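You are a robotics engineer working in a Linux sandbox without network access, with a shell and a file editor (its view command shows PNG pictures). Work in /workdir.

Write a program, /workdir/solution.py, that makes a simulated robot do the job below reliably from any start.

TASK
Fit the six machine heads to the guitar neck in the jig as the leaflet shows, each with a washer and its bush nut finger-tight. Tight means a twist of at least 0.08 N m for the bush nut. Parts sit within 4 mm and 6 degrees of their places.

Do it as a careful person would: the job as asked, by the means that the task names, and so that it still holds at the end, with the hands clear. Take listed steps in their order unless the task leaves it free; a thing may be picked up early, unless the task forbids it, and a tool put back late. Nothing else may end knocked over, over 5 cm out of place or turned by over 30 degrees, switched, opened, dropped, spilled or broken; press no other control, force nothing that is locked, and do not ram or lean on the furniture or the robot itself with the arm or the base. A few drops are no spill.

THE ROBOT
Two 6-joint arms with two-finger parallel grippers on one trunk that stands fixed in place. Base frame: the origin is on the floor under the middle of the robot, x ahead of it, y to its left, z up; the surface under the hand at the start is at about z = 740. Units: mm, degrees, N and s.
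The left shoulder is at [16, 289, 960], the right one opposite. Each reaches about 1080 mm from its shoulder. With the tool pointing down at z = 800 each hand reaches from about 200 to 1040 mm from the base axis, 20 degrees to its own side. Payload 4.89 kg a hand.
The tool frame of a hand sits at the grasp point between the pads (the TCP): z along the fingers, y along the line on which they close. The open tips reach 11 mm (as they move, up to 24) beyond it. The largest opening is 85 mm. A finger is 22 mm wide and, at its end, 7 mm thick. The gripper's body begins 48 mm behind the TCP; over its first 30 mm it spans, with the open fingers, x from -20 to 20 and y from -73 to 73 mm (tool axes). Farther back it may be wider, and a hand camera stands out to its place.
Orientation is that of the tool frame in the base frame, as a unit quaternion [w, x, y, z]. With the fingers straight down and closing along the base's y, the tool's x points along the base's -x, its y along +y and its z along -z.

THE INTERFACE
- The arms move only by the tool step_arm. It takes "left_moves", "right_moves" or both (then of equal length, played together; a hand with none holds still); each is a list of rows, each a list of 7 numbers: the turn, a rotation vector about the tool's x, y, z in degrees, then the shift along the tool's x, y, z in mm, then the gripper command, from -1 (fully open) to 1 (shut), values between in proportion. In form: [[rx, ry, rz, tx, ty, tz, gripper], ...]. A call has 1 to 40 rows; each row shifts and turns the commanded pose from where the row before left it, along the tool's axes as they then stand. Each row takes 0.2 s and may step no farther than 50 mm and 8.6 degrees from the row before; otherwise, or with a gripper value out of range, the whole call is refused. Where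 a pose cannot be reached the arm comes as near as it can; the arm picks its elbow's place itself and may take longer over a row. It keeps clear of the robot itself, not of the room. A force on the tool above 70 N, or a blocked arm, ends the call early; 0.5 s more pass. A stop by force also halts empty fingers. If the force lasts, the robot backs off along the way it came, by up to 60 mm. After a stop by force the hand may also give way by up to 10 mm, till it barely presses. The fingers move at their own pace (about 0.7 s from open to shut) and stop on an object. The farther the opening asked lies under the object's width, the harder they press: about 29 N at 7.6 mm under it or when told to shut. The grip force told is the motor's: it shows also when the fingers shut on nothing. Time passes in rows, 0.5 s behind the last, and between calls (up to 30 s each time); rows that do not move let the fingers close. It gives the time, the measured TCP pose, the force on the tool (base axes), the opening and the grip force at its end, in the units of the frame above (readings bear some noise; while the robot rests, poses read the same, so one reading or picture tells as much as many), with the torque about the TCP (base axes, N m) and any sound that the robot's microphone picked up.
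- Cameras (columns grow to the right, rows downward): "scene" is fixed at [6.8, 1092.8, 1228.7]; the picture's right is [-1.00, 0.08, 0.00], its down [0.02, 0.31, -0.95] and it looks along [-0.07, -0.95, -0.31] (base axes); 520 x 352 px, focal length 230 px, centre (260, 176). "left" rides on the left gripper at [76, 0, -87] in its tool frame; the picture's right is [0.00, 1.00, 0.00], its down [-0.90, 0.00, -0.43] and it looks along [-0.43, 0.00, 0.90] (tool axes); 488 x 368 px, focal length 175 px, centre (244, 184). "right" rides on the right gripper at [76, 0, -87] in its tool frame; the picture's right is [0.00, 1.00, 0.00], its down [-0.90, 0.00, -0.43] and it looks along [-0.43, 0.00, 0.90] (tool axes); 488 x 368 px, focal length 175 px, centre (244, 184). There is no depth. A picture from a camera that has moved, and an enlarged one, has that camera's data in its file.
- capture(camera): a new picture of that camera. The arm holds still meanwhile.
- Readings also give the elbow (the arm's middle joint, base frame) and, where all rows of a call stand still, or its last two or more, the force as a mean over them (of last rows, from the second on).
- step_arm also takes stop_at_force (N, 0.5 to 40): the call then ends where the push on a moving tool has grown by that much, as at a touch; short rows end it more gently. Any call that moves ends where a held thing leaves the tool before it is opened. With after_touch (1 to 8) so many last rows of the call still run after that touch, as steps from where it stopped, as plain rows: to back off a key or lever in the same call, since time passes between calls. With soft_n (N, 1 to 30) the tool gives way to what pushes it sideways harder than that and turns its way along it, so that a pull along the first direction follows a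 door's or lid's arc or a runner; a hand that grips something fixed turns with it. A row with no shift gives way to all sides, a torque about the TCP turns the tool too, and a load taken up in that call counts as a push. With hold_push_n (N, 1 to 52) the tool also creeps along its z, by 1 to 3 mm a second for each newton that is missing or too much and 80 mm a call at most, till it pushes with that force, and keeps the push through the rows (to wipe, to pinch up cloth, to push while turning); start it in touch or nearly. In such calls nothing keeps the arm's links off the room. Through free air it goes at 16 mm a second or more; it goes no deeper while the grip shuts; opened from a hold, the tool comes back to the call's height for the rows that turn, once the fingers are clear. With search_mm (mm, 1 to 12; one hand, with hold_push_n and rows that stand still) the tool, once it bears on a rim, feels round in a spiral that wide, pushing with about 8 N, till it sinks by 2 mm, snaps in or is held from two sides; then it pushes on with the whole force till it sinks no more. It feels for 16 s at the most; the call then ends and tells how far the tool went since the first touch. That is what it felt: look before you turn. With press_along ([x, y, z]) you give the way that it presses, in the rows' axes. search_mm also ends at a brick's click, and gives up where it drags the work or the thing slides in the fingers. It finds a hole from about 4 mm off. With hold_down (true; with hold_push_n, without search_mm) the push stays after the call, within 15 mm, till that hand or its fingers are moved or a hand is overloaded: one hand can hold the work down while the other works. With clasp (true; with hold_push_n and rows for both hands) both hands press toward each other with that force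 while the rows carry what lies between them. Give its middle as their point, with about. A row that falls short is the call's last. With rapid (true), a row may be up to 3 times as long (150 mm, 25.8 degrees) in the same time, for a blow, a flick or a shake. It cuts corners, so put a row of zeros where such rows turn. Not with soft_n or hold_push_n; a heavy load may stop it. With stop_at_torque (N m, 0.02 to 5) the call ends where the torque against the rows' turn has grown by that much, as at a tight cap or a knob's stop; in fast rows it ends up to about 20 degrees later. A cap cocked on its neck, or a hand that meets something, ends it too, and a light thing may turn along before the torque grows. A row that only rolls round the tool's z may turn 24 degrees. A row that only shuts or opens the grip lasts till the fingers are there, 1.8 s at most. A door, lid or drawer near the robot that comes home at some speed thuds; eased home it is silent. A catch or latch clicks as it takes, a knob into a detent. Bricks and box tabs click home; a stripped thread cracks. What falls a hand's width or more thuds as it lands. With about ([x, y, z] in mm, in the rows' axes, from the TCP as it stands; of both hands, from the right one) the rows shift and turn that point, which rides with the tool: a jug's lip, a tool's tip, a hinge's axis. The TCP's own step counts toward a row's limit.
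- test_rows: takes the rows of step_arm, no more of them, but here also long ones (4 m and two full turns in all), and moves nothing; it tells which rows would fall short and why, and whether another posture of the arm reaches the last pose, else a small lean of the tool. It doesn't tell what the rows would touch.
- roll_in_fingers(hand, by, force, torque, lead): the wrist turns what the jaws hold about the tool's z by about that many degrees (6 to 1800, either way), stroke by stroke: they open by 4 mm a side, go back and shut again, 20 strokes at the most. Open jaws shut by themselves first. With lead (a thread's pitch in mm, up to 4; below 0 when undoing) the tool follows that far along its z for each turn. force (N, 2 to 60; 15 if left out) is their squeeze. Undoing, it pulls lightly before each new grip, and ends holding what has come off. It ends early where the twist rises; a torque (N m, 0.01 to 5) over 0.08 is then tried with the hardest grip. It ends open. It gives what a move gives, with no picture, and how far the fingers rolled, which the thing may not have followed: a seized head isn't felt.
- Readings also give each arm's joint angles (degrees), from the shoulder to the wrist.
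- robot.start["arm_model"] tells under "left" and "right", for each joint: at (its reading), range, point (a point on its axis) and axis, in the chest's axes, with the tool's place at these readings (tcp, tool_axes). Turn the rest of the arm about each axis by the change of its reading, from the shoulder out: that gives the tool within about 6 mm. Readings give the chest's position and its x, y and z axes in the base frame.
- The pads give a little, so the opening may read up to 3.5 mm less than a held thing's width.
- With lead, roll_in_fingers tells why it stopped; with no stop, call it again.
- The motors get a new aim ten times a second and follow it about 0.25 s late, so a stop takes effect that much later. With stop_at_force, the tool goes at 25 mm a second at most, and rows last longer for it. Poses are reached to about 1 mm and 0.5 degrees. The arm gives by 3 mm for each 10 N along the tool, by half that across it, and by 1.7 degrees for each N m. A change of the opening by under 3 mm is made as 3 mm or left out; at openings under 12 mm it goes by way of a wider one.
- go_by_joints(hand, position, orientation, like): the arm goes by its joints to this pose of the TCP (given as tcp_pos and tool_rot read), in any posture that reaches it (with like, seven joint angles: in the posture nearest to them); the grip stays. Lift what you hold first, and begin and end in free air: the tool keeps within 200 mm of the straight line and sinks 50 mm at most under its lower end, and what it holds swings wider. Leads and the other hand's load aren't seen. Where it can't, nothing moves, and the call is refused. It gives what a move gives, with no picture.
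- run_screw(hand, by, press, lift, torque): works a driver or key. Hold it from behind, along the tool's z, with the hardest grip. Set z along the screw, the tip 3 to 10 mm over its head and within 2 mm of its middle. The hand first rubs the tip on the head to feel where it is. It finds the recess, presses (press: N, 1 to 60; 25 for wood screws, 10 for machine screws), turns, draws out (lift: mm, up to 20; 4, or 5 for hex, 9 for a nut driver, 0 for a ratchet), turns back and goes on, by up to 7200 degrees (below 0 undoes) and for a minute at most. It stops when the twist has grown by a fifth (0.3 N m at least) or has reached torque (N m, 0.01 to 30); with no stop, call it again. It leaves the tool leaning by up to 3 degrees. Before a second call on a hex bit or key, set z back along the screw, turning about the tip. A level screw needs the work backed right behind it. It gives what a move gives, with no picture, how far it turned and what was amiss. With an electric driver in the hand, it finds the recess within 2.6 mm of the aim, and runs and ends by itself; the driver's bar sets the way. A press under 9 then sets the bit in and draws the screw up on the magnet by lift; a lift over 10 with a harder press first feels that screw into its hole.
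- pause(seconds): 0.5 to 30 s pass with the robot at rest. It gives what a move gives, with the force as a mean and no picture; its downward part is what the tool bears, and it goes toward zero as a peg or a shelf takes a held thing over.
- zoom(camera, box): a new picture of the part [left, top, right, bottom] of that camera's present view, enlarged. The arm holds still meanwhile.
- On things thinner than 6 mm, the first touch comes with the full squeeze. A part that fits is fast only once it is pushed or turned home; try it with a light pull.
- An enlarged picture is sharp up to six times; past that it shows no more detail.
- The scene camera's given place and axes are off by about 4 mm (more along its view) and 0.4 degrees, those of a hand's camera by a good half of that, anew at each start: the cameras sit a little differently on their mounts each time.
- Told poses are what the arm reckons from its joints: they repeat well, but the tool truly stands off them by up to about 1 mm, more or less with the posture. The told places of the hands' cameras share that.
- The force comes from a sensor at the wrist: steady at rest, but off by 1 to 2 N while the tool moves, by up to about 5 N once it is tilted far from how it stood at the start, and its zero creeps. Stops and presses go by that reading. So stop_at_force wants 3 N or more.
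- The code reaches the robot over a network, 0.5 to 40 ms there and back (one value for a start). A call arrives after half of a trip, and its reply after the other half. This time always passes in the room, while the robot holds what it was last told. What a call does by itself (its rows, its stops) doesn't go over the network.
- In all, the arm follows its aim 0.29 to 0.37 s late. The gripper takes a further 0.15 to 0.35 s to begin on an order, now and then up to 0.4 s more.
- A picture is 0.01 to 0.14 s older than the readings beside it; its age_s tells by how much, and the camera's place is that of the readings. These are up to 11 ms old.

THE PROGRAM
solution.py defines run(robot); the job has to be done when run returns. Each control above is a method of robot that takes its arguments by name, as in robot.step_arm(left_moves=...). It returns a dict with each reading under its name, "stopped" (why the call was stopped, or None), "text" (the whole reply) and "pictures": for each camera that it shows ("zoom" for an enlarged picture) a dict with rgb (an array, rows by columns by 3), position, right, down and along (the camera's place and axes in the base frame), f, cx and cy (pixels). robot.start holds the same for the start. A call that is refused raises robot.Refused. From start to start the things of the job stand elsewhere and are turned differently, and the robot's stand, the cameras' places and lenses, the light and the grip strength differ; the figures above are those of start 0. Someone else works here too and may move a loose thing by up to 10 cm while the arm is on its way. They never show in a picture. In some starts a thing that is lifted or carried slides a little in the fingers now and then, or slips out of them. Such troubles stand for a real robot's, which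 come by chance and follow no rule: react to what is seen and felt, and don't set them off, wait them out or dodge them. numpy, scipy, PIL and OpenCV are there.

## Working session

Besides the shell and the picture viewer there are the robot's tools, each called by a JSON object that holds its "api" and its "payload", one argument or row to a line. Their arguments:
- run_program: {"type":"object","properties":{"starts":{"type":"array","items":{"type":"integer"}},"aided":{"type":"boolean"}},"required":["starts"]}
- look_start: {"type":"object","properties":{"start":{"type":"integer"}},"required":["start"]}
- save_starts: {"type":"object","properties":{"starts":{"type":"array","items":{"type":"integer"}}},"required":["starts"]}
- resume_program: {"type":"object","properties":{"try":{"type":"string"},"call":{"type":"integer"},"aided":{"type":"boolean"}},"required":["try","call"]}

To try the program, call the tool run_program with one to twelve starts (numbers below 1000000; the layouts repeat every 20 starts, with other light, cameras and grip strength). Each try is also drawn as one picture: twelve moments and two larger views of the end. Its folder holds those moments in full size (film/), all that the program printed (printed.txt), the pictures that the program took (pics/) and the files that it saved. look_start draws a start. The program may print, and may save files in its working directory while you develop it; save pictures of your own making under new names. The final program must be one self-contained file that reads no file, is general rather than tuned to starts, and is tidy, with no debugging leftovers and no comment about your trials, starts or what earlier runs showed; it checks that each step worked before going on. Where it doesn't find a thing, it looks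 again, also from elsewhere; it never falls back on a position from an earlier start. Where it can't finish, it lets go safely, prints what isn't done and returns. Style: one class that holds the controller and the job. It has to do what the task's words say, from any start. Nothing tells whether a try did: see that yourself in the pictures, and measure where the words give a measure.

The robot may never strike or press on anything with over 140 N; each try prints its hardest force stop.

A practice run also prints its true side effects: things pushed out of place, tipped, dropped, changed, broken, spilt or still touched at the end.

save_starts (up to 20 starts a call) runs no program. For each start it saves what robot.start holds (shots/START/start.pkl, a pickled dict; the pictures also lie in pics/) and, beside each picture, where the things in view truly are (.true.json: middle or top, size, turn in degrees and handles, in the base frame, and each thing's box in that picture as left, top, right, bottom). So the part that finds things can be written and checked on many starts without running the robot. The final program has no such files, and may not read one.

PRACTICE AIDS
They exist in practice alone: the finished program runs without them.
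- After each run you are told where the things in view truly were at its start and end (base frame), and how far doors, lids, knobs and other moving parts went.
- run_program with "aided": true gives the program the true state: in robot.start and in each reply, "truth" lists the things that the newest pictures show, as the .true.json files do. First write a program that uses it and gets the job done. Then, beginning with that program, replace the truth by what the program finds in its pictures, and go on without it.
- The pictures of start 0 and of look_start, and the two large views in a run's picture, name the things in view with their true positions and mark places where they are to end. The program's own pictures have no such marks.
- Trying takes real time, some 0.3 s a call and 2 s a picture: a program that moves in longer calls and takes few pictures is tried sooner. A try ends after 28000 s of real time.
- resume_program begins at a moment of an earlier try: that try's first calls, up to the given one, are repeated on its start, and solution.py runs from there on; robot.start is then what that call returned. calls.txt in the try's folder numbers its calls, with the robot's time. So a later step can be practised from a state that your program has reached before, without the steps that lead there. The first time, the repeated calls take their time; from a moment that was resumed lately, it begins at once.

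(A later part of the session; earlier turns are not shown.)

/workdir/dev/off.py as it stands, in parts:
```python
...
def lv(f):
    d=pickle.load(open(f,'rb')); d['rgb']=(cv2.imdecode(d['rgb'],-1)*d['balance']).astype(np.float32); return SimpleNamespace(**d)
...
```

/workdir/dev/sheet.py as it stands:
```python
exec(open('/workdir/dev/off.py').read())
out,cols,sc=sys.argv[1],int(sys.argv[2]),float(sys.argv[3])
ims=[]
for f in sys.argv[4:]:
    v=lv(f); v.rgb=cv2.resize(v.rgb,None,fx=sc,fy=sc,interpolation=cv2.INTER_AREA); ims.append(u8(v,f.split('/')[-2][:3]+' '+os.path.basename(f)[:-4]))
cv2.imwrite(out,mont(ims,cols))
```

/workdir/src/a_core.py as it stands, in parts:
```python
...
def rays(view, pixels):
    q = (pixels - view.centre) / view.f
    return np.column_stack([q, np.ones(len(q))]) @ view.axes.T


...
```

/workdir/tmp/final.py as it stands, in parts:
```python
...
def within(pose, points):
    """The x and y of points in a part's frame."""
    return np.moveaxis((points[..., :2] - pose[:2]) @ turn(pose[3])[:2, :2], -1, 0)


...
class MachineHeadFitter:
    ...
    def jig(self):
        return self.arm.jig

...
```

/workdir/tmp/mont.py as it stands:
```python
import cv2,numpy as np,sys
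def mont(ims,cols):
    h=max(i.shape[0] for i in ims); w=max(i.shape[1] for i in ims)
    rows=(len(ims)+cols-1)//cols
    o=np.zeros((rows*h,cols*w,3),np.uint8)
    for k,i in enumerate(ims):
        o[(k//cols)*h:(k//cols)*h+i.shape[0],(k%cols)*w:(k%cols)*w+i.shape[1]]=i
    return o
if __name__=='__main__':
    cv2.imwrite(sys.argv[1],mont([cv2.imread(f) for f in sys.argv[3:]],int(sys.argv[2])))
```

{"api": "run_program", "payload": {
  "starts": [56,40,41,42,43]
}}

```text
start 56: the program ran to its end; ended at 828 s after 547 calls; force stops 0; side effects: none; picture: runs/065_start56/film.png
truly, at the start (base frame, mm): guitar neck middle [781.0, -99.0, 779.0], turned -90.0 degrees; machine head middle [478.0, -79.0, 759.0], turned 71.0 degrees; washer middle [459.0, 196.0, 757.0], turned -94.0 degrees; machine head middle [486.0, -157.0, 759.0], turned 99.0 degrees; washer middle [456.0, 154.0, 757.0], turned -94.0 degrees; machine head middle [499.0, -299.0, 759.0], turned 144.0 degrees; washer middle [453.0, 112.0, 757.0], turned -94.0 degrees; machine head middle [431.0, -290.0, 759.0], turned 66.0 degrees; washer middle [450.0, 70.0, 757.0], turned -94.0 degrees; machine head middle [448.0, -427.0, 759.0], turned 166.0 degrees; washer middle [447.0, 28.0, 757.0], turned -94.0 degrees; machine head middle [504.0, -383.0, 759.0], turned -5.0 degrees; washer middle [444.0, -14.0, 757.0], turned -94.0 degrees; bush nut middle [493.0, 193.0, 753.0], turned -94.0 degrees; bush nut middle [490.0, 151.0, 753.0], turned -94.0 degrees; bush nut middle [487.0, 109.0, 753.0], turned -94.0 degrees
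truly, at the end (base frame, mm): guitar neck middle [597.0, -130.0, 777.0], turned -90.0 degrees; machine head middle [558.0, 108.0, 771.0], turned 90.0 degrees; washer middle [453.0, 195.0, 757.0], turned -93.0 degrees; machine head middle [558.0, 151.0, 771.0], turned 90.0 degrees; washer middle [451.0, 153.0, 757.0], turned -93.0 degrees; machine head middle [558.0, 65.0, 771.0], turned 90.0 degrees; washer middle [449.0, 111.0, 757.0], turned -93.0 degrees; machine head middle [636.0, 148.0, 771.0], turned -90.0 degrees; washer middle [530.0, 138.0, 747.0], turned -56.0 degrees; machine head middle [636.0, 62.0, 771.0], turned -90.0 degrees; washer middle [571.0, 63.0, 778.0], turned -96.0 degrees; machine head middle [636.0, 105.0, 771.0], turned -90.0 degrees; washer middle [623.0, 63.0, 778.0], turned -94.0 degrees; bush nut middle [487.0, 194.0, 753.0], turned -93.0 degrees; bush nut middle [485.0, 152.0, 753.0], turned -93.0 degrees; bush nut middle [483.0, 110.0, 753.0], turned -93.0 degrees
[322.8 #181] MISHAP place_washer the washer has slipped [24.98 -0.44 39.3 ] 14.7
[392.1 #236] STRAY washer [-53.22  76.58   1.75] 12.0
[424.1 #255] STRAY washer [-53.08  76.66   1.5 ] 12.0
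[433.9 #260] MISHAP place_washer the fingers closed on nothing [-53.69  76.36   1.6 ] 0.0
[466.1 #285] STRAY washer [-53.19  76.41   1.5 ] 12.0
[476.1 #290] MISHAP place_washer the fingers closed on nothing [-52.74  75.93   1.3 ] 0.0
[509.2 #315] STRAY washer [-53.13  76.58   2.  ] 12.0
[519.0 #320] MISHAP place_washer the fingers closed on nothing [-53.42  76.2    1.2 ] 0.0
[550.5 #345] STRAY washer [-52.55  76.32   0.75] 12.0
[560.0 #350] MISHAP place_washer the fingers closed on nothing [-52.35  76.37   1.3 ] 0.0
[591.9 #375] STRAY washer [-53.05  76.61   2.  ] 12.0
[601.5 #380] MISHAP place_washer the fingers closed on nothing [-52.44  76.53   1.3 ] 0.0
[632.5 #405] STRAY washer [-53.17  76.73   1.5 ] 12.0
[644.1 #412] MISHAP place_washer the fingers closed on nothing [-53.51  76.97   0.7 ] 0.0
[674.9 #437] STRAY washer [-53.31  76.72   2.25] 12.0
[684.4 #442] MISHAP place_washer the fingers closed on nothing [-53.42  76.46   1.  ] 0.0
[715.8 #467] STRAY washer [-53.14  76.19   1.5 ] 12.0
[725.3 #472] MISHAP place_washer the fingers closed on nothing [-53.11  75.43   1.4 ] 0.0
[757.2 #497] STRAY washer [-53.31  76.46   1.75] 12.0
[767.9 #503] MISHAP place_washer the fingers closed on nothing [-53.15  76.16   0.5 ] 0.0
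[800.0 #528] STRAY washer [-52.93  76.51   1.75] 12.0
[812.4 #536] MISHAP place_washer the fingers closed on nothing [-53.06  77.1    1.4 ] 0.0
Stopped: 4 washers are not on their posts. Not done: the washers, the bush nuts.

start 40: the program ran to its end; ended at 1149 s after 504 calls; force stops 0; side effects: none; picture: runs/065_start40/film.png
truly, at the start (base frame, mm): guitar neck middle [692.0, -105.0, 779.0], turned -92.0 degrees; machine head middle [386.0, -200.0, 759.0], turned 177.0 degrees; washer middle [392.0, 129.0, 757.0], turned -90.0 degrees; machine head middle [440.0, -166.0, 759.0], turned 153.0 degrees; washer middle [392.0, 87.0, 757.0], turned -90.0 degrees; machine head middle [397.0, -285.0, 759.0], turned -164.0 degrees; washer middle [392.0, 45.0, 757.0], turned -90.0 degrees; washer middle [392.0, 3.0, 757.0], turned -90.0 degrees; washer middle [392.0, -39.0, 757.0], turned -90.0 degrees; machine head middle [434.0, -399.0, 759.0], turned 82.0 degrees; washer middle [392.0, -81.0, 757.0], turned -90.0 degrees; bush nut middle [426.0, 129.0, 753.0], turned -90.0 degrees; bush nut middle [426.0, 87.0, 753.0], turned -90.0 degrees; bush nut middle [426.0, 45.0, 753.0], turned -90.0 degrees; bush nut middle [426.0, 3.0, 753.0], turned -90.0 degrees; bush nut middle [426.0, -39.0, 753.0], turned -90.0 degrees
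truly, at the end (base frame, mm): guitar neck middle [548.0, -180.0, 777.0], turned -90.0 degrees; machine head middle [507.0, 101.0, 771.0], turned 89.0 degrees; machine head middle [587.0, 55.0, 771.0], turned -91.0 degrees; machine head middle [586.0, 12.0, 771.0], turned -91.0 degrees; machine head middle [507.0, 58.0, 771.0], turned 89.0 degrees; washer middle [521.0, 13.0, 778.0], turned -91.0 degrees; machine head middle [508.0, 15.0, 771.0], turned 89.0 degrees; bush nut middle [521.0, 14.0, 778.0], turned -132.0 degrees; bush nut middle [521.0, 56.0, 778.0], turned -129.0 degrees; bush nut middle [521.0, 99.0, 778.0], turned -154.0 degrees; bush nut middle [573.0, 14.0, 778.0], turned -124.0 degrees; bush nut middle [573.0, 57.0, 778.0], turned -131.0 degrees; bush nut middle [573.0, 99.0, 778.0], turned -141.0 degrees; white parts box right lid wing middle [450.0, 409.0, 741.0], turned to 0.0 degrees (shut 90.0, open 0.0); white parts box back wall middle [552.0, 514.0, 741.0], turned to -0.0 degrees (shut 90.0, open 0.0); white parts box middle [552.0, 622.0, 741.0], turned -180.0 degrees
truly, parts that move: white parts box lid flap turns from 90 (shut) to 0 (open) degrees: 0 at the start, 0 to 0 on the way, 0 at the end; white parts box lid turns from 90 (shut) to 0 (open) degrees: 0 at the start, 0 to 0 on the way, 0 at the end; white parts box left lid wing turns from 90 (shut) to 0 (open) degrees: 0 at the start, 0 to 0 on the way, 0 at the end; white parts box right lid wing turns from 90 (shut) to 0 (open) degrees: 0 at the start, 0 to 0 on the way, 0 at the end; white parts box back wall turns from 90 (shut) to 0 (open) degrees: -0 at the start, -0 to -0 on the way, -0 at the end; white parts box left back ear turns from 90 (shut) to 0 (open) degrees: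 0 at the start, 0 to 0 on the way, 0 at the end
[948.1 #445] MISHAP screw stopped in row 12 (left hand): the held thing left the tool; the commanded pose is now the measured one [-27.37   0.28  30.92] 8.5
All six machine heads are fitted and their bush nuts are tight.

start 41: the program ran to its end; ended at 1108 s after 497 calls; force stops 0; side effects: none; picture: runs/065_start41/film.png
truly, at the start (base frame, mm): guitar neck middle [694.0, -66.0, 779.0], turned -87.0 degrees; machine head middle [435.0, -230.0, 759.0], turned -9.0 degrees; washer middle [409.0, 274.0, 757.0], turned -93.0 degrees; machine head middle [430.0, -124.0, 759.0], turned -101.0 degrees; washer middle [407.0, 232.0, 757.0], turned -93.0 degrees; machine head middle [432.0, -42.0, 759.0], turned 38.0 degrees; washer middle [405.0, 190.0, 757.0], turned -93.0 degrees; machine head middle [435.0, -324.0, 759.0], turned 5.0 degrees; washer middle [403.0, 148.0, 757.0], turned -93.0 degrees; machine head middle [376.0, -239.0, 759.0], turned 170.0 degrees; washer middle [401.0, 106.0, 757.0], turned -93.0 degrees; machine head middle [367.0, -366.0, 759.0], turned 54.0 degrees; washer middle [400.0, 64.0, 757.0], turned -93.0 degrees; bush nut middle [443.0, 272.0, 753.0], turned -93.0 degrees; bush nut middle [441.0, 230.0, 753.0], turned -93.0 degrees; bush nut middle [439.0, 188.0, 753.0], turned -93.0 degrees
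truly, at the end (base frame, mm): guitar neck middle [548.0, -80.0, 777.0], turned -90.0 degrees; machine head middle [586.0, 155.0, 771.0], turned -92.0 degrees; machine head middle [586.0, 198.0, 771.0], turned -92.0 degrees; machine head middle [508.0, 115.0, 771.0], turned 89.0 degrees; machine head middle [508.0, 201.0, 771.0], turned 88.0 degrees; washer middle [521.0, 114.0, 778.0], turned -95.0 degrees; bush nut middle [521.0, 114.0, 778.0], turned -130.0 degrees; bush nut middle [521.0, 157.0, 778.0], turned -129.0 degrees; bush nut middle [521.0, 200.0, 778.0], turned -135.0 degrees; bush nut middle [573.0, 113.0, 778.0], turned -130.0 degrees; bush nut middle [573.0, 157.0, 778.0], turned -131.0 degrees; bush nut middle [573.0, 199.0, 778.0], turned -151.0 degrees; white parts box right lid wing middle [450.0, 509.0, 741.0], turned to 0.0 degrees (shut 90.0, open 0.0); white parts box right back ear middle [440.0, 615.0, 741.0], turned to 0.0 degrees (shut 90.0, open 0.0); white parts box lid middle [552.0, 512.0, 741.0], turned to 0.0 degrees (shut 90.0, open 0.0); white parts box back wall middle [552.0, 614.0, 741.0], turned to -0.0 degrees (shut 90.0, open 0.0)
truly, parts that move: white parts box right lid wing turns from 90 (shut) to 0 (open) degrees: 0 at the start, 0 to 0 on the way, 0 at the end; white parts box right back ear turns from 90 (shut) to 0 (open) degrees: 0 at the start, 0 to 0 on the way, 0 at the end; white parts box lid turns from 90 (shut) to 0 (open) degrees: 0 at the start, 0 to 0 on the way, 0 at the end; white parts box back wall turns from 90 (shut) to 0 (open) degrees: -0 at the start, -0 to -0 on the way, -0 at the end; white parts box lid flap turns from 90 (shut) to 0 (open) degrees: 0 at the start, 0 to 0 on the way, 0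 at the end; white parts box left lid wing turns from 90 (shut) to 0 (open) degrees: 0 at the start, 0 to 0 on the way, 0 at the end
All six machine heads are fitted and their bush nuts are tight.

start 42: the program ran to its end; ended at 1112 s after 481 calls; force stops 0; side effects: none; picture: runs/065_start42/film.png
truly, at the start (base frame, mm): guitar neck middle [759.0, -256.0, 779.0], turned -94.0 degrees; machine head middle [474.0, -156.0, 759.0], turned -5.0 degrees; washer middle [448.0, 131.0, 757.0], turned -93.0 degrees; machine head middle [454.0, -233.0, 759.0], turned 67.0 degrees; washer middle [445.0, 89.0, 757.0], turned -93.0 degrees; machine head middle [430.0, -298.0, 759.0], turned -76.0 degrees; washer middle [443.0, 47.0, 757.0], turned -93.0 degrees; machine head middle [482.0, -347.0, 759.0], turned -91.0 degrees; washer middle [441.0, 6.0, 757.0], turned -93.0 degrees; machine head middle [455.0, -455.0, 759.0], turned 129.0 degrees; washer middle [438.0, -36.0, 757.0], turned -93.0 degrees; machine head middle [470.0, -551.0, 759.0], turned 10.0 degrees; washer middle [436.0, -78.0, 757.0], turned -93.0 degrees; bush nut middle [482.0, 129.0, 753.0], turned -93.0 degrees; bush nut middle [479.0, 87.0, 753.0], turned -93.0 degrees; bush nut middle [477.0, 46.0, 753.0], turned -93.0 degrees
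truly, at the end (base frame, mm): guitar neck middle [597.0, -230.0, 777.0], turned -90.0 degrees; machine head middle [636.0, -38.0, 771.0], turned -91.0 degrees; washer middle [571.0, 50.0, 777.0], turned -97.0 degrees; machine head middle [558.0, 51.0, 771.0], turned 90.0 degrees; washer middle [623.0, 50.0, 777.0], turned -104.0 degrees; machine head middle [636.0, 48.0, 771.0], turned -91.0 degrees; washer middle [571.0, 7.0, 778.0], turned -95.0 degrees; machine head middle [636.0, 6.0, 771.0], turned -89.0 degrees; washer middle [623.0, 7.0, 778.0], turned -93.0 degrees; machine head middle [558.0, 9.0, 771.0], turned 88.0 degrees; washer middle [571.0, -37.0, 778.0], turned -94.0 degrees; machine head middle [558.0, -35.0, 771.0], turned 89.0 degrees; washer middle [623.0, -36.0, 778.0], turned -95.0 degrees; bush nut middle [571.0, -36.0, 778.0], turned -131.0 degrees; bush nut middle [571.0, 7.0, 778.0], turned -154.0 degrees; bush nut middle [571.0, 50.0, 778.0], turned -132.0 degrees
All six machine heads are fitted and their bush nuts are tight.

start 43: the program ran to its end; ended at 1315 s after 496 calls; force stops 0; side effects: none; picture: runs/065_start43/film.png
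truly, at the start (base frame, mm): guitar neck middle [724.0, -155.0, 779.0], turned -91.0 degrees; machine head middle [395.0, -88.0, 759.0], turned 85.0 degrees; washer middle [412.0, 181.0, 757.0], turned -93.0 degrees; machine head middle [422.0, -161.0, 759.0], turned 108.0 degrees; washer middle [410.0, 139.0, 757.0], turned -93.0 degrees; machine head middle [452.0, -238.0, 759.0], turned -79.0 degrees; washer middle [408.0, 97.0, 757.0], turned -93.0 degrees; machine head middle [380.0, -274.0, 759.0], turned 70.0 degrees; washer middle [406.0, 55.0, 757.0], turned -93.0 degrees; machine head middle [456.0, -316.0, 759.0], turned -21.0 degrees; washer middle [404.0, 13.0, 757.0], turned -93.0 degrees; machine head middle [428.0, -404.0, 759.0], turned -42.0 degrees; washer middle [402.0, -29.0, 757.0], turned -93.0 degrees; bush nut middle [446.0, 180.0, 753.0], turned -93.0 degrees; bush nut middle [444.0, 138.0, 753.0], turned -93.0 degrees; bush nut middle [442.0, 96.0, 753.0], turned -93.0 degrees
truly, at the end (base frame, mm): guitar neck middle [547.0, -130.0, 777.0], turned -90.0 degrees; machine head middle [508.0, 65.0, 771.0], turned 90.0 degrees; machine head middle [507.0, 151.0, 771.0], turned 88.0 degrees; machine head middle [586.0, 62.0, 771.0], turned -92.0 degrees; machine head middle [586.0, 105.0, 771.0], turned -92.0 degrees; washer middle [521.0, 64.0, 778.0], turned -94.0 degrees; bush nut middle [521.0, 63.0, 778.0], turned -124.0 degrees; bush nut middle [521.0, 107.0, 778.0], turned -150.0 degrees; bush nut middle [521.0, 149.0, 778.0], turned -138.0 degrees; bush nut middle [573.0, 63.0, 778.0], turned -131.0 degrees; bush nut middle [573.0, 106.0, 778.0], turned -131.0 degrees; bush nut middle [573.0, 150.0, 778.0], turned -130.0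 degrees; white parts box right lid wing middle [450.0, 459.0, 741.0], turned to 0.0 degrees (shut 90.0, open 0.0); white parts box back wall middle [552.0, 564.0, 741.0], turned to -0.0 degrees (shut 90.0, open 0.0); white parts box lid middle [552.0, 462.0, 741.0], turned to 0.0 degrees (shut 90.0, open 0.0); white parts box lid flap middle [552.0, 365.0, 741.0], turned to 0.0 degrees (shut 90.0, open 0.0)
truly, parts that move: white parts box right lid wing turns from 90 (shut) to 0 (open) degrees: 0 at the start, 0 to 0 on the way, 0 at the end; white parts box back wall turns from 90 (shut) to 0 (open) degrees: -0 at the start, -0 to -0 on the way, -0 at the end; white parts box lid turns from 90 (shut) to 0 (open) degrees: 0 at the start, 0 to 0 on the way, 0 at the end; white parts box lid flap turns from 90 (shut) to 0 (open) degrees: 0 at the start, 0 to 0 on the way, 0 at the end; white parts box left lid wing turns from 90 (shut) to 0 (open) degrees: 0 at the start, 0 to 0 on the way, 0 at the end
All six machine heads are fitted and their bush nuts are tight.
```

```bash
cd /workdir && R=runs/065_start56; sed -n '/STATE fit_neck/,/#290/p' $R/log.txt | sed 's/array//g' | cut -c1-260; ls $R | grep -E "^v(1[6-9]|2[0-6])" | tr '\n' ' '; python dev/sheet.py tmp/s1.png 4 0.9 $R/v1[78]*_bring.pkl $(ls $R/v*_sight.pkl | head -15)
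```

```text
[237.4 #131] STATE fit_neck
[245.4 #134] posts [-0.45  0.25 -0.45  0.4  -0.35 -0.3   0.05 -0.25  0.15 -0.2   0.05 -0.2 ] [0.78 0.97 0.92 0.96 0.95 0.88]
[248.0 #136] rack [-128.6   -17.09   -4.     -4.01   -0.      0.  ] 0.7 washer 6
[265.5 #144] held [ 0.08 -0.22 -0.  ] 14.7
[278.1 #155] inspect 2 [0.08 0.08] 0.98
[293.8 #162] held [-0.52 -0.15  0.  ] 14.7
[305.1 #172] inspect 5 [-0.08  0.22] 0.98
[322.8 #181] held [-0.38 -0.22 -0.  ] 14.7
[322.8 #181] MISHAP place_washer the washer has slipped [24.98 -0.44 39.3 ] 14.7
[325.9 #184] inspect 1 [-2.4 -0.9] 0.22
[327.9 #186] inspect 4 [-2.48  1.35] 0.23
[329.9 #188] inspect 0 [-2.48 -0.3 ] 0.2
[331.9 #190] inspect 3 [-2.25 -1.8 ] 0.23
[334.4 #192] rack [-128.59  -16.98   -4.     -4.01   -0.      0.  ] 0.74 washer 3
[334.4 #193] TEXT step_arm heard: thud
[337.0 #194] rack [-128.49  -17.09   -4.     -4.01   -0.      0.  ] 0.74 washer 3
[344.1 #200] sighted [(0.69, ([-67.8,  31.3,  -5.5])), (0.44, ([-73.1,   5. ,  14.5])), (0.43, ([-192.8, -110.1,  -13.2])), (0.43, ([-192.8,    5.3,  -13.5]))]
[353.4 #206] close [(0.52, ([-67. ,  31.7,  -6.2])), (0.31, ([-58. ,  50.7,  -7. ])), (0.17, ([-64. ,  51.1,  -5.8]))]
[360.7 #212] close [(0.35, ([-64.5,   5.8,  18. ])), (0.34, ([-57.6,   9.6,   8.5])), (0.25, ([-67.8,  19.9,  17.5]))]
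[367.9 #218] close [(0.37, ([-56.7,  52.3,   8. ])), (0.36, ([-64.3,  47.3,   5.8])), (0.26, ([-91.5,  60.3,  14.8]))]
[375.4 #224] sighted [(0.73, ([-67.8,  31.3,  -5.2])), (0.48, ([-53.1,  76.4,   1.2])), (0.47, ([-63.7,   4.9,   3. ])), (0.47, ([-63.6,  47.8,   2.5]))]
[384.9 #230] close [(0.53, ([-67.3,  31.8,  -5.2])), (0.33, ([-63.6,  49.5,  -9. ])), (0.32, ([-54.2,  12. ,  -4.2]))]
[392.1 #236] close [(0.47, ([-53.2,  76.6,   1.8])), (0.33, ([-56.4,  89.9,  -1.2])), (0.27, ([-45.6,  90. ,  -1. ]))]
[392.1 #236] STRAY washer [-53.22  76.58   1.75] 12.0
[407.6 #243] rack [-132.04  -17.02   -4.     -2.86   -0.      0.  ] 0.76 washer 3
[414.7 #249] sighted [(0.51, ([-24.7,  -0.8,  23.8])), (0.49, ([-52.9,  76.5,   1.5])), (0.48, ([-40. ,  -2.5,  11. ])), (0.47, ([-57.4, -33.6,   7.2]))]
[424.1 #255] close [(0.47, ([-53.1,  76.7,   1.5])), (0.31, ([-56.5,  90.1,  -1.8])), (0.27, ([-42.4,  89.9,  -1.2]))]
[424.1 #255] STRAY washer [-53.08  76.66   1.5 ] 12.0
[426.8 #257] flat [-52.48  77.06   1.2 ] [0.6 0.4 0. ] 0.39
[432.7 #259] stray reached [-0.61 -0.3   0.6 ]
[433.9 #260] MISHAP place_washer the fingers closed on nothing [-53.69  76.36   1.6 ] 0.0
[438.9 #263] inspect 1 [ 2.4  -1.65] 0.24
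[441.0 #265] inspect 4 [-2.4 -1.2] 0.2
[443.0 #267] inspect 0 [-2.48 -0.38] 0.21
[445.0 #269] inspect 3 [-2.25  2.32] 0.23
[447.5 #271] rack [-132.09  -17.2    -4.     -2.88   -0.      0.  ] 0.76 washer 3
[449.4 #273] rack [-131.88  -16.93   -4.     -2.84   -0.      0.  ] 0.76 washer 3
[456.4 #279] sighted [(0.49, ([-53.3,  76.6,   0.8])), (0.48, ([-68. ,  31.8,  -4.5])), (0.47, ([-26.6,  -0.6,  26.2])), (0.47, ([-39.3,  -5.8,   4. ]))]
[466.1 #285] close [(0.47, ([-53.2,  76.4,   1.5])), (0.3, ([-56.6,  90. ,  -2. ])), (0.26, ([-45.8,  90. ,  -2. ]))]
[466.1 #285] STRAY washer [-53.19  76.41   1.5 ] 12.0
[468.7 #287] flat [-52.39  76.91   1.2 ] [0.8 0.5 0. ] 0.39
[474.8 #289] stray reached [ 0.45 -0.48  0.2 ]
[476.1 #290] MISHAP place_washer the fingers closed on nothing [-52.74  75.93   1.3 ] 0.0
v162_bring.pkl v172_inspect.pkl v174_pick_ring.pkl v181_bring.pkl v184_inspect.pkl v186_inspect.pkl v188_inspect.pkl v190_inspect.pkl v192_survey_rack.pkl v194_survey_rack.pkl v196_sight.pkl v198_sight.pkl v200_sight.pkl v202_sight.pkl v204_sight.pkl v206_sight.pkl v208_sight.pkl v210_sight.pkl v212_sight.pkl v214_sight.pkl v216_sight.pkl v218_sight.pkl v220_sight.pkl v222_sight.pkl v224_sight.pkl v226_sight.pkl v228_sight.pkl v230_sight.pkl v232_sight.pkl v234_sight.pkl v236_sight.pkl v243_survey_rack.pkl v245_sight.pkl v247_sight.pkl v249_sight.pkl v251_sight.pkl v253_sight.pkl v255_sight.pkl v257_see_flat.pkl v263_inspect.pkl v265_inspect.pkl v267_inspect.pkl v269_inspect.pkl 
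```

View /workdir/tmp/s1.png

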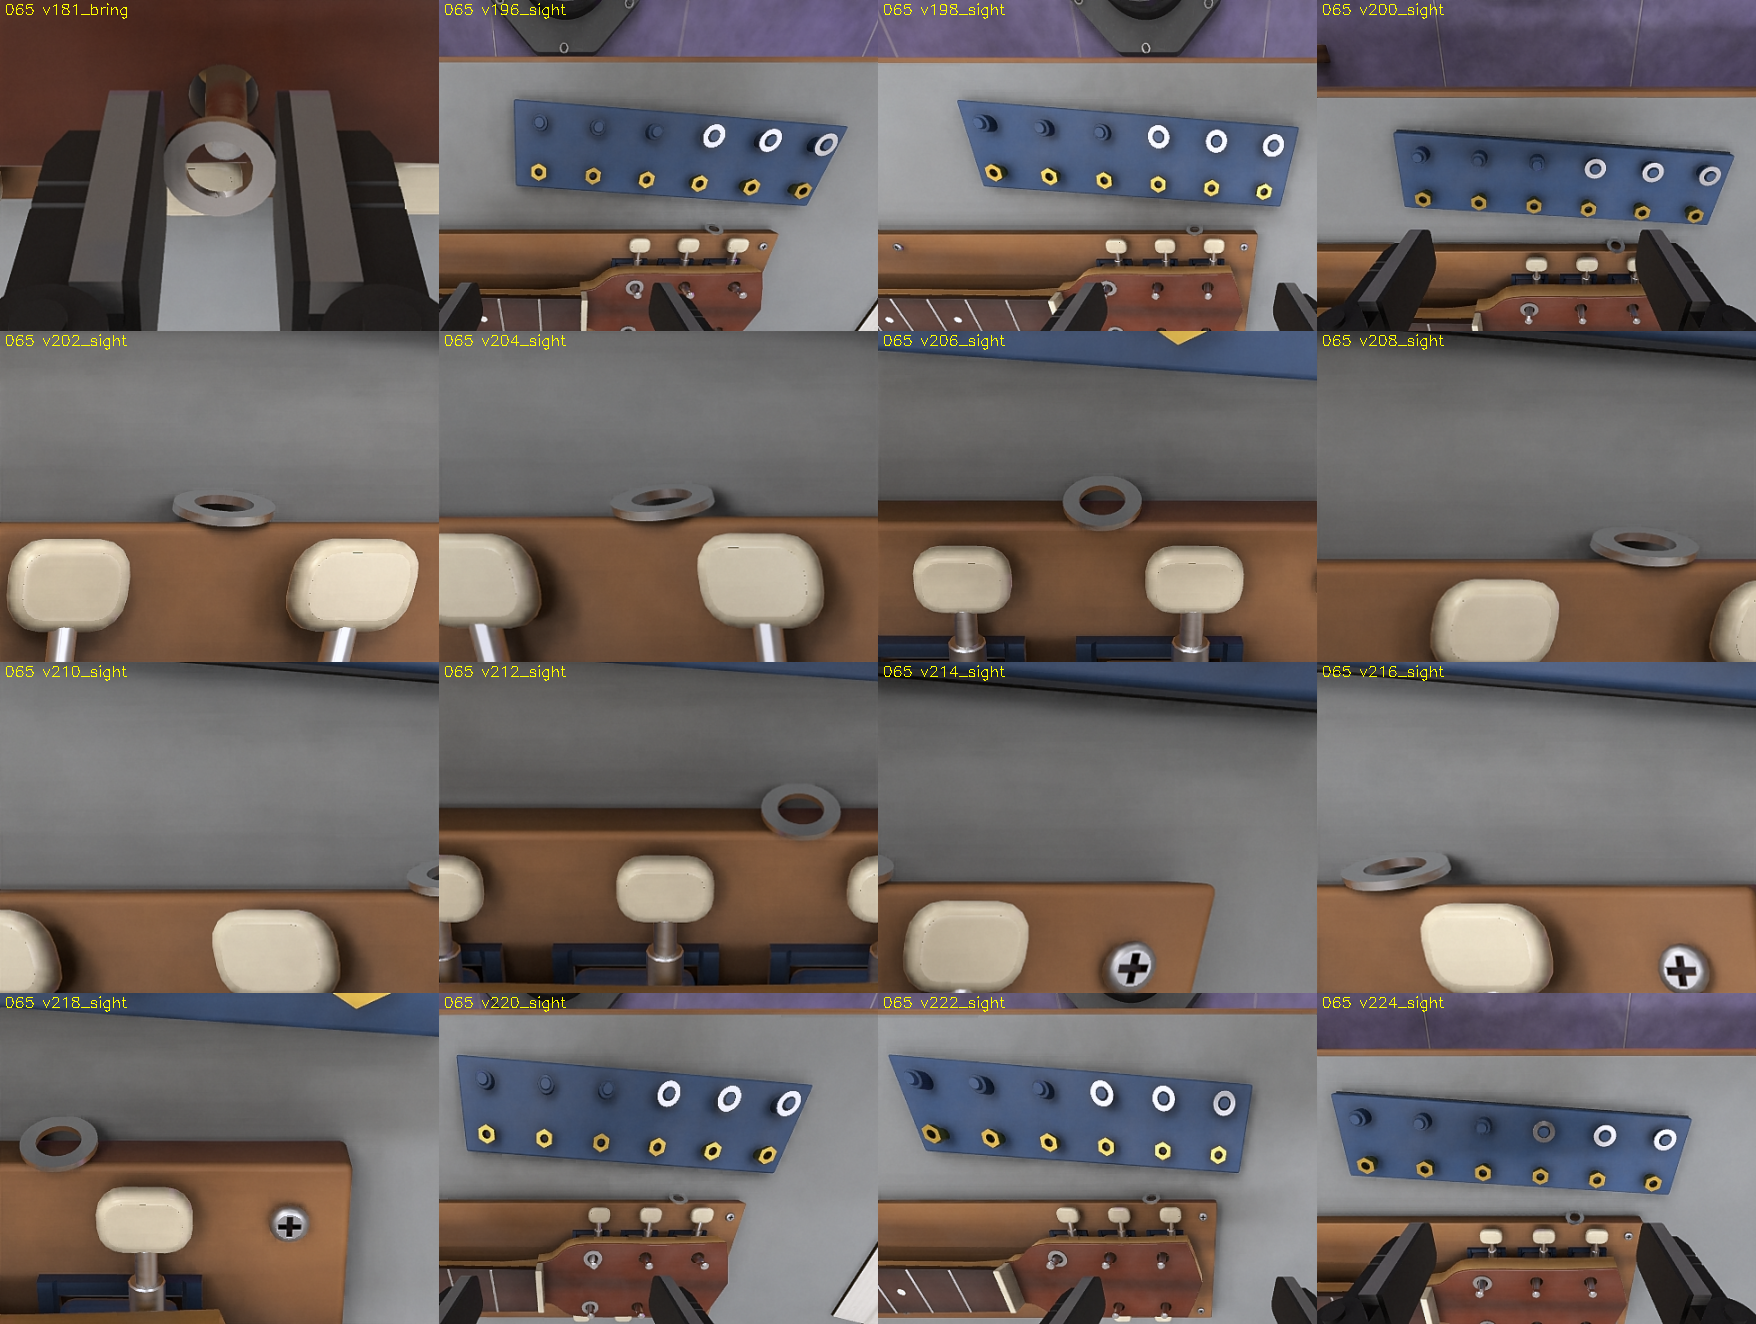

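```bash
cd /workdir && python - <<'E'
import glob,re
for f in sorted(glob.glob('runs/0[456]*/log.txt')):
    if '065_start56' in f: continue
    L=open(f).read().replace('array','').replace('np.float64','').split('\n'); wide=[]
    for i,l in enumerate(L):
        m=re.match(r'\[.*?\] (sighted|close) (\[.*\])$',l)
        if not m: continue
        items=[(float(a),[float(x) for x in b.split(',')]) for a,b in re.findall(r'\(([\d.]+), \(\[(.*?)\]\)\)',m.group(2))]
        if m.group(1)=='sighted': wide=items; continue
        nxt=L[i+1]
        if 'bush nut' in nxt: continue
        for k,(s,p) in enumerate(items):
            if 0.38<=s<0.68:
                w=[a for a,q in wide if sum((x-y)**2 for x,y in zip(p,q))<25]
                print(f[5:16],k,s,p,'wide',w,'<-STRAY' if 'STRAY' in nxt and k==0 else '')
E
grep -h "pinched\|lifted" runs/05*/log.txt | head -20
```

```text
050_start12 0 0.65 [-126.8, -120.0, 2.5] wide [] 
050_start12 0 0.57 [-110.3, 4.6, 2.0] wide [] 
050_start12 1 0.66 [-121.6, -78.9, 2.8] wide [] 
050_start12 1 0.65 [-123.9, -79.3, 2.5] wide [] 
050_start12 1 0.64 [-123.6, -79.4, 2.8] wide [] 
050_start12 1 0.55 [-119.2, -69.3, 3.2] wide [] 
050_start12 1 0.54 [-114.6, -57.7, 1.2] wide [] 
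050_start12 1 0.58 [-113.7, -51.5, 3.2] wide [] 
050_start12 1 0.58 [-112.3, -52.0, 2.0] wide [] 
050_start12 1 0.46 [-117.5, -45.3, 1.8] wide [] 
050_start12 1 0.44 [-140.8, 14.8, 1.5] wide [] 
050_start12 1 0.47 [-119.9, 138.8, 0.2] wide [] 
050_start12 1 0.43 [-143.8, 10.7, 0.8] wide [] 
050_start12 1 0.42 [-145.2, 14.5, 1.0] wide [] 
050_start12 1 0.43 [-146.8, 16.9, 1.8] wide [] 
050_start12 1 0.43 [-146.8, 17.0, 1.8] wide [] 
050_start12 1 0.41 [-146.9, 16.4, 0.8] wide [] 
050_start12 1 0.41 [-121.3, -30.1, 2.2] wide [] 
050_start12 1 0.44 [-145.4, 14.7, 1.0] wide [] 
050_start12 1 0.43 [-145.5, 15.2, 1.0] wide [] 
050_start12 1 0.44 [-144.8, 14.8, 1.2] wide [] 
050_start12 1 0.42 [-145.7, 15.1, 0.8] wide [] 
050_start12 1 0.43 [-144.9, 14.6, 1.2] wide [] 
050_start12 1 0.42 [-141.4, 11.7, 1.2] wide [] 
050_start12 1 0.41 [-120.5, 134.9, 1.5] wide [] 
050_start12 1 0.42 [-144.0, 4.5, 1.0] wide [] 
050_start12 1 0.43 [-144.3, 4.8, 1.5] wide [] 
050_start12 1 0.44 [-144.1, 4.6, 1.2] wide [] 
050_start12 1 0.42 [-143.8, 4.0, 0.2] wide [] 
050_start12 1 0.43 [-144.2, 4.8, 1.8] wide [] 
050_start12 1 0.41 [-143.4, 4.9, 1.0] wide [] 
050_start12 1 0.42 [-143.9, 4.2, 1.2] wide [] 
050_start12 1 0.43 [-144.2, 4.8, 2.2] wide [] 
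050_start12 1 0.43 [-143.9, 4.6, 2.0] wide [] 
050_start12 1 0.42 [-143.9, 4.9, 2.5] wide [] 
050_start12 1 0.43 [-144.2, 4.5, 1.0] wide [] 
050_start12 1 0.44 [-144.3, 4.7, 1.8] wide [] 
050_start12 1 0.43 [-143.9, 4.7, 2.5] wide [] 
050_start12 1 0.38 [-145.0, 5.5, 3.2] wide [] 
050_start12 1 0.42 [-143.4, 4.2, 2.0] wide [] 
050_start12 1 0.44 [-143.8, 3.9, 1.0] wide [] 
050_start12 1 0.43 [-144.1, 4.4, 1.5] wide [] 
050_start12 1 0.43 [-144.2, 4.8, 1.2] wide [] 
050_start12 1 0.43 [-144.2, 4.3, 1.2] wide [] 
050_start12 1 0.43 [-143.9, 4.5, 2.2] wide [] 
050_start12 1 0.44 [-144.3, 3.9, 0.2] wide [] 
050_start12 1 0.42 [-144.3, 4.4, 1.5] wide [] 
050_start12 1 0.43 [-144.1, 4.0, 0.8] wide [] 
050_start12 1 0.43 [-144.1, 4.0, 0.8] wide [] 
050_start12 1 0.43 [-144.2, 4.0, 0.8] wide [] 
050_start12 1 0.41 [-143.0, 4.5, 0.8] wide [] 
050_start12 1 0.43 [-143.8, 4.0, 1.5] wide [] 
050_start12 1 0.43 [-144.4, 4.4, 1.5] wide [] 
050_start12 1 0.43 [-143.8, 4.2, 1.5] wide [] 
050_start12 1 0.43 [-143.7, 4.4, 1.5] wide [] 
050_start12 1 0.42 [-144.2, 4.2, 1.8] wide [] 
050_start12 1 0.43 [-144.3, 4.0, 0.5] wide [] 
050_start12 1 0.43 [-143.8, 4.8, 2.8] wide [] 
050_start12 1 0.42 [-124.8, 128.0, 0.5] wide [] 
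050_start12 1 0.43 [-152.3, 4.5, 1.5] wide [] 
050_start12 1 0.42 [-151.9, 4.6, 2.8] wide [] 
050_start12 1 0.42 [-154.1, 7.6, 3.0] wide [] 
050_start12 1 0.41 [-137.4, 133.3, 2.2] wide [] 
050_start12 1 0.39 [-155.6, 8.9, 1.0] wide [] 
050_start12 1 0.41 [-156.3, 9.1, 1.5] wide [] 
050_start12 1 0.42 [-136.8, 133.2, 2.5] wide [] 
050_start12 1 0.41 [-156.0, 9.9, 3.0] wide [] 
050_start12 1 0.42 [-156.4, 8.9, 1.5] wide [] 
050_start12 1 0.41 [-155.7, 9.6, 3.0] wide [] 
050_start12 1 0.42 [-156.0, 9.4, 3.2] wide [] 
050_start12 1 0.41 [-155.9, 9.0, 2.0] wide [] 
050_start12 1 0.44 [-156.2, 8.8, 1.2] wide [] 
051_start11 1 0.49 [-112.8, -43.5, 1.5] wide [] 
052_start11 0 0.41 [-43.0, 6.6, 7.0] wide [] 
052_start11 1 0.38 [-39.5, -4.5, 4.2] wide [0.56] 
053_start12 1 0.58 [-149.1, -32.5, 3.2] wide [] 
053_start12 2 0.54 [-115.9, -36.6, 2.5] wide [] 
053_start12 1 0.52 [-115.4, -36.8, 2.0] wide [] 
053_start12 2 0.45 [-145.1, -30.1, 2.0] wide [0.47] 
053_start12 1 0.52 [-115.5, -36.9, 2.5] wide [] 
053_start12 2 0.46 [-144.7, -30.6, 1.8] wide [0.52] 
053_start12 1 0.51 [-115.6, -36.7, 2.2] wide [] 
053_start12 2 0.45 [-145.2, -33.5, 2.2] wide [0.53] 
053_start12 1 0.53 [-115.4, -36.5, 2.5] wide [] 
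053_start12 2 0.43 [-144.5, -33.3, 2.5] wide [0.49] 
053_start12 1 0.49 [-115.5, -36.7, 2.8] wide [] 
053_start12 2 0.43 [-144.5, -33.6, 3.2] wide [0.48] 
053_start12 1 0.51 [-115.8, -36.5, 1.8] wide [] 
053_start12 2 0.43 [-144.6, -33.3, 3.2] wide [] 
053_start12 0 0.55 [-132.3, -26.3, 0.8] wide [0.5] <-STRAY
053_start12 1 0.53 [-115.6, -36.7, 2.8] wide [] 
053_start12 2 0.46 [-144.8, -32.1, 1.2] wide [] 
053_start12 1 0.39 [-144.7, -32.3, 1.8] wide [0.47] 
053_start12 1 0.39 [-144.5, -31.7, 0.5] wide [] 
055_start12 1 0.56 [-149.0, -32.8, 3.2] wide [] 
055_start12 2 0.54 [-115.6, -36.8, 2.0] wide [] 
055_start12 1 0.59 [-148.2, -30.6, 3.2] wide [] 
055_start12 1 0.59 [-139.4, -31.7, 2.8] wide [] 
055_start12 1 0.6 [-129.2, -33.4, 3.0] wide [] 
055_start12 1 0.6 [-127.7, -34.0, 3.2] wide [] 
056_start12 1 0.58 [-148.9, -32.7, 3.2] wide [] 
056_start12 2 0.49 [-114.5, -36.0, 3.2] wide [] 
057_start14 1 0.41 [-95.5, 57.8, -2.2] wide [] 
058_start13 0 0.63 [-68.6, -79.8, -4.8] wide [0.61] <-STRAY
[444.3 #231] pinched 1.3 30.9 [-2.5  2.4  1.5]
[445.7 #232] lifted 1.3 30.2
[418.4 #250] pinched 1.2 24.0 [4.4 0.2 2.6]
[419.8 #251] lifted 1.2 24.0
[690.1 #407] pinched 1.2 23.8 [4.6 0.3 2.2]
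[691.6 #408] lifted 1.2 23.6
[402.0 #229] pinched 1.2 20.4 [0.7 2.4 1.8]
[403.5 #230] lifted 1.2 20.3
[745.0 #437] pinched 1.2 20.3 [-0.4  1.  -3.6]
[746.5 #438] lifted 1.2 19.9
```

```bash
cd /workdir && for s in 40 41 42 43; do echo == $s; R=runs/065_start$s; grep -E "upright" $R/log.txt | awk '{printf "%s ",$NF}'; echo; grep -E "posts|jig |neck " $R/log.txt | cut -c1-170; grep -E "STOP|MISHAP|stuck|searched|nut [0-9]|thud" $R/log.txt | grep -v "torque asked\|it sank" | cut -c1-120 | awk '{printf "%s | ", $0}'; echo; done; cat > tmp/q.py <<'E'
exec(open('/workdir/dev/off.py').read())
v=lv('/workdir/runs/060_start12/v095_run.pkl')
for px in ((340,205),(321,345)):
    r=rays(v,np.array([px],float))[0]; p=v.place+r*(v.jig[2]+1-v.place[2])/r[2]; print(within(v.jig,p))
E
python tmp/q.py
```

```text
== 40
0.77 0.85 0.76 0.54 0.74 0.76 
[4.2 #3] jig 0.77 [546.  56. 752.   0.   0.   0.]
[34.4 #18] jig 0.78 [544.  54. 752.   0.   0.   0.]
[194.8 #109] posts [-0.45 -0.05 -0.5   0.35 -0.45  0.2   0.1  -0.15  0.2  -0.35 -0.6  -0.2 ] [0.75 0.84 0.52 0.8  0.85 0.74]
[198.7 #112] neck 0.71 [ 692.36 -115.38  789.8    -2.      0.      0.  ]
[232.8 #132] posts [0.   0.55 0.15 0.5  0.25 0.4  0.6  0.35 0.65 0.25 0.15 0.25] [0.69 0.95 0.94 0.95 0.94 0.86]
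[381.2 #246] rack [-137.88  -32.49   -4.      0.03   -0.      0.  ] 0.75 bush nut 6 | [416.5 #257] searched [-0.77  1.88 -2.79] | [418.1 #259] nut 0 35.17 0.77 | [503.8 #284] nut 0 30.45 0.59 | [538.2 #308] nut 1 34.72 0.82 | [624.6 #330] nut 1 30.6 0.6 | [657.6 #352] nut 2 34.87 0.82 | [742.1 #372] nut 2 30.52 0.59 | [764.8 #386] nut 3 34.95 0.71 | [856.2 #405] nut 3 30.45 0.63 | [888.5 #427] nut 4 34.88 0.84 | [943.9 #445] STOP step_arm stopped in row 12 (left hand): the held thing left the tool; the commanded pose is now the me | [948.1 #445] MISHAP screw stopped in row 12 (left hand): the held thing left the tool; the commanded pose is now the mea | [953.5 #448] nut 4 30.45 0.69 | [974.8 #453] nut 4 30.53 0.56 | [993.9 #465] rack [-137.58  -32.66   -4.     -0.04   -0.      0.  ] 0.85 bush nut 1 | [1012.4 #476] searched [ 0.1  -0.16 -3.69] | [1013.6 #478] nut 5 34.88 0.82 | [1123.3 #497] nut 5 30.68 0.65 | [1143.8 #502] nut 5 30.6 0.62 | 
== 41
0.69 0.76 0.77 0.7 0.63 0.57 
[5.7 #3] jig 0.8 [548. 154. 752.   0.   0.   0.]
[35.6 #18] jig 0.74 [546. 154. 752.   0.   0.   0.]
[204.9 #105] posts [-0.35 -0.05  0.    0.15 -0.25 -0.35  0.55 -0.5   0.5   0.35  0.45  0.2 ] [0.7  0.7  0.47 0.78 0.86 0.81]
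[208.8 #108] neck 0.68 [695.91 -77.11 789.8    3.     0.     0.  ]
[244.8 #130] posts [-0.25  0.15  0.05  0.25 -0.15  0.3   0.4  -0.05  0.55  0.5   0.4   0.25] [0.95 0.96 0.92 0.92 0.95 0.88]
[393.9 #242] rack [-125.75   11.67   -4.     -2.58    0.     -0.  ] 0.79 bush nut 6 | [416.8 #253] searched [-0.22 -1.23 -3.49] | [418.1 #255] nut 0 35.03 0.81 | [508.6 #282] nut 0 30.68 0.65 | [530.7 #295] nut 1 34.8 0.83 | [616.0 #319] nut 1 30.6 0.59 | [638.9 #333] nut 2 34.8 0.83 | [721.3 #351] nut 2 30.53 0.59 | [740.7 #364] nut 3 34.8 0.83 | [828.5 #388] nut 3 30.6 0.59 | [885.7 #422] nut 4 34.8 0.83 | [974.5 #444] nut 4 30.52 0.57 | [1021.0 #475] nut 5 34.87 0.83 | [1102.6 #495] nut 5 30.52 0.62 | 
== 42
0.8 0.63 0.68 0.76 0.84 0.9 
[3.6 #3] jig 0.77 [598.   8. 752.   0.   0.   0.]
[35.3 #18] jig 0.77 [598.   6. 752.   0.   0.   0.]
[219.5 #111] posts [-0.15  0.3   0.1  -0.15 -0.35  0.15  0.4   0.05  0.25 -0.2   0.45  0.05] [0.71 0.76 0.63 0.83 0.91 0.81]
[223.7 #114] neck 0.82 [ 759.22 -267.2   790.     -4.      0.      0.  ]
[261.8 #136] posts [-0.25  0.95  0.15  0.15 -0.35  0.65  0.15  0.35  0.15  0.2   0.15  0.45] [0.75 0.94 0.94 0.95 0.97 0.9 ]
[416.8 #251] rack [-138.28   18.47   -4.     -3.21   -0.     -0.  ] 0.8 bush nut 6 | [438.0 #264] nut 0 34.8 0.8 | [544.3 #284] nut 0 30.6 0.58 | [590.6 #311] searched [-0.03  0.   -3.31] | [591.9 #313] nut 1 34.8 0.82 | [674.4 #332] nut 1 30.6 0.61 | [719.3 #356] searched [-0.94 -1.04 -2.86] | [721.3 #358] nut 2 34.8 0.74 | [811.8 #382] nut 2 30.38 0.56 | [832.1 #394] nut 3 34.87 0.83 | [910.0 #415] nut 3 30.6 0.61 | [930.9 #427] nut 4 35.03 0.83 | [1007.2 #446] nut 4 30.6 0.57 | [1033.2 #461] nut 5 34.95 0.84 | [1106.0 #479] nut 5 30.6 0.59 | 
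== 43
0.55 0.72 0.71 0.57 0.63 0.74 
[4.8 #3] jig 0.74 [546. 108. 752.   0.   0.   0.]
[34.2 #18] jig 0.8 [546. 108. 752.   0.   0.   0.]
[211.3 #111] posts [ 0.6   0.5  -0.2   0.25 -0.25  0.5   0.65  0.15  0.6   0.3   0.6   0.3 ] [0.74 0.73 0.51 0.83 0.84 0.73]
[215.4 #114] neck 0.61 [ 725.29 -164.07  789.9    -1.      0.      0.  ]
[249.6 #134] posts [ 0.1   0.05 -0.4   0.   -0.4   0.15 -0.15  0.    0.1  -0.1  -0.05  0.  ] [0.69 0.97 0.92 0.94 0.95 0.89]
[422.4 #257] rack [-122.59  -31.12   -4.     -2.7     0.      0.  ] 0.8 bush nut 6 | [439.1 #267] nut 0 34.8 0.82 | [549.5 #289] nut 0 30.45 0.59 | [571.7 #303] nut 1 34.95 0.82 | [666.6 #326] nut 1 30.53 0.6 | [698.1 #347] nut 2 34.88 0.79 | [788.3 #366] nut 2 30.3 0.58 | [815.1 #384] nut 3 35.1 0.84 | [934.4 #410] nut 3 30.45 0.55 | [964.1 #432] nut 4 35.02 0.85 | [1107.0 #452] nut 4 30.52 0.58 | [1193.8 #458] nut 4 30.45 0.6 | [1222.2 #472] searched [ 0.73  0.69 -3.48] | [1223.8 #474] nut 5 34.95 0.83 | [1308.6 #494] nut 5 30.68 0.58 | 
[ -53.06  -235.899]
[  53.723 -236.324]
```

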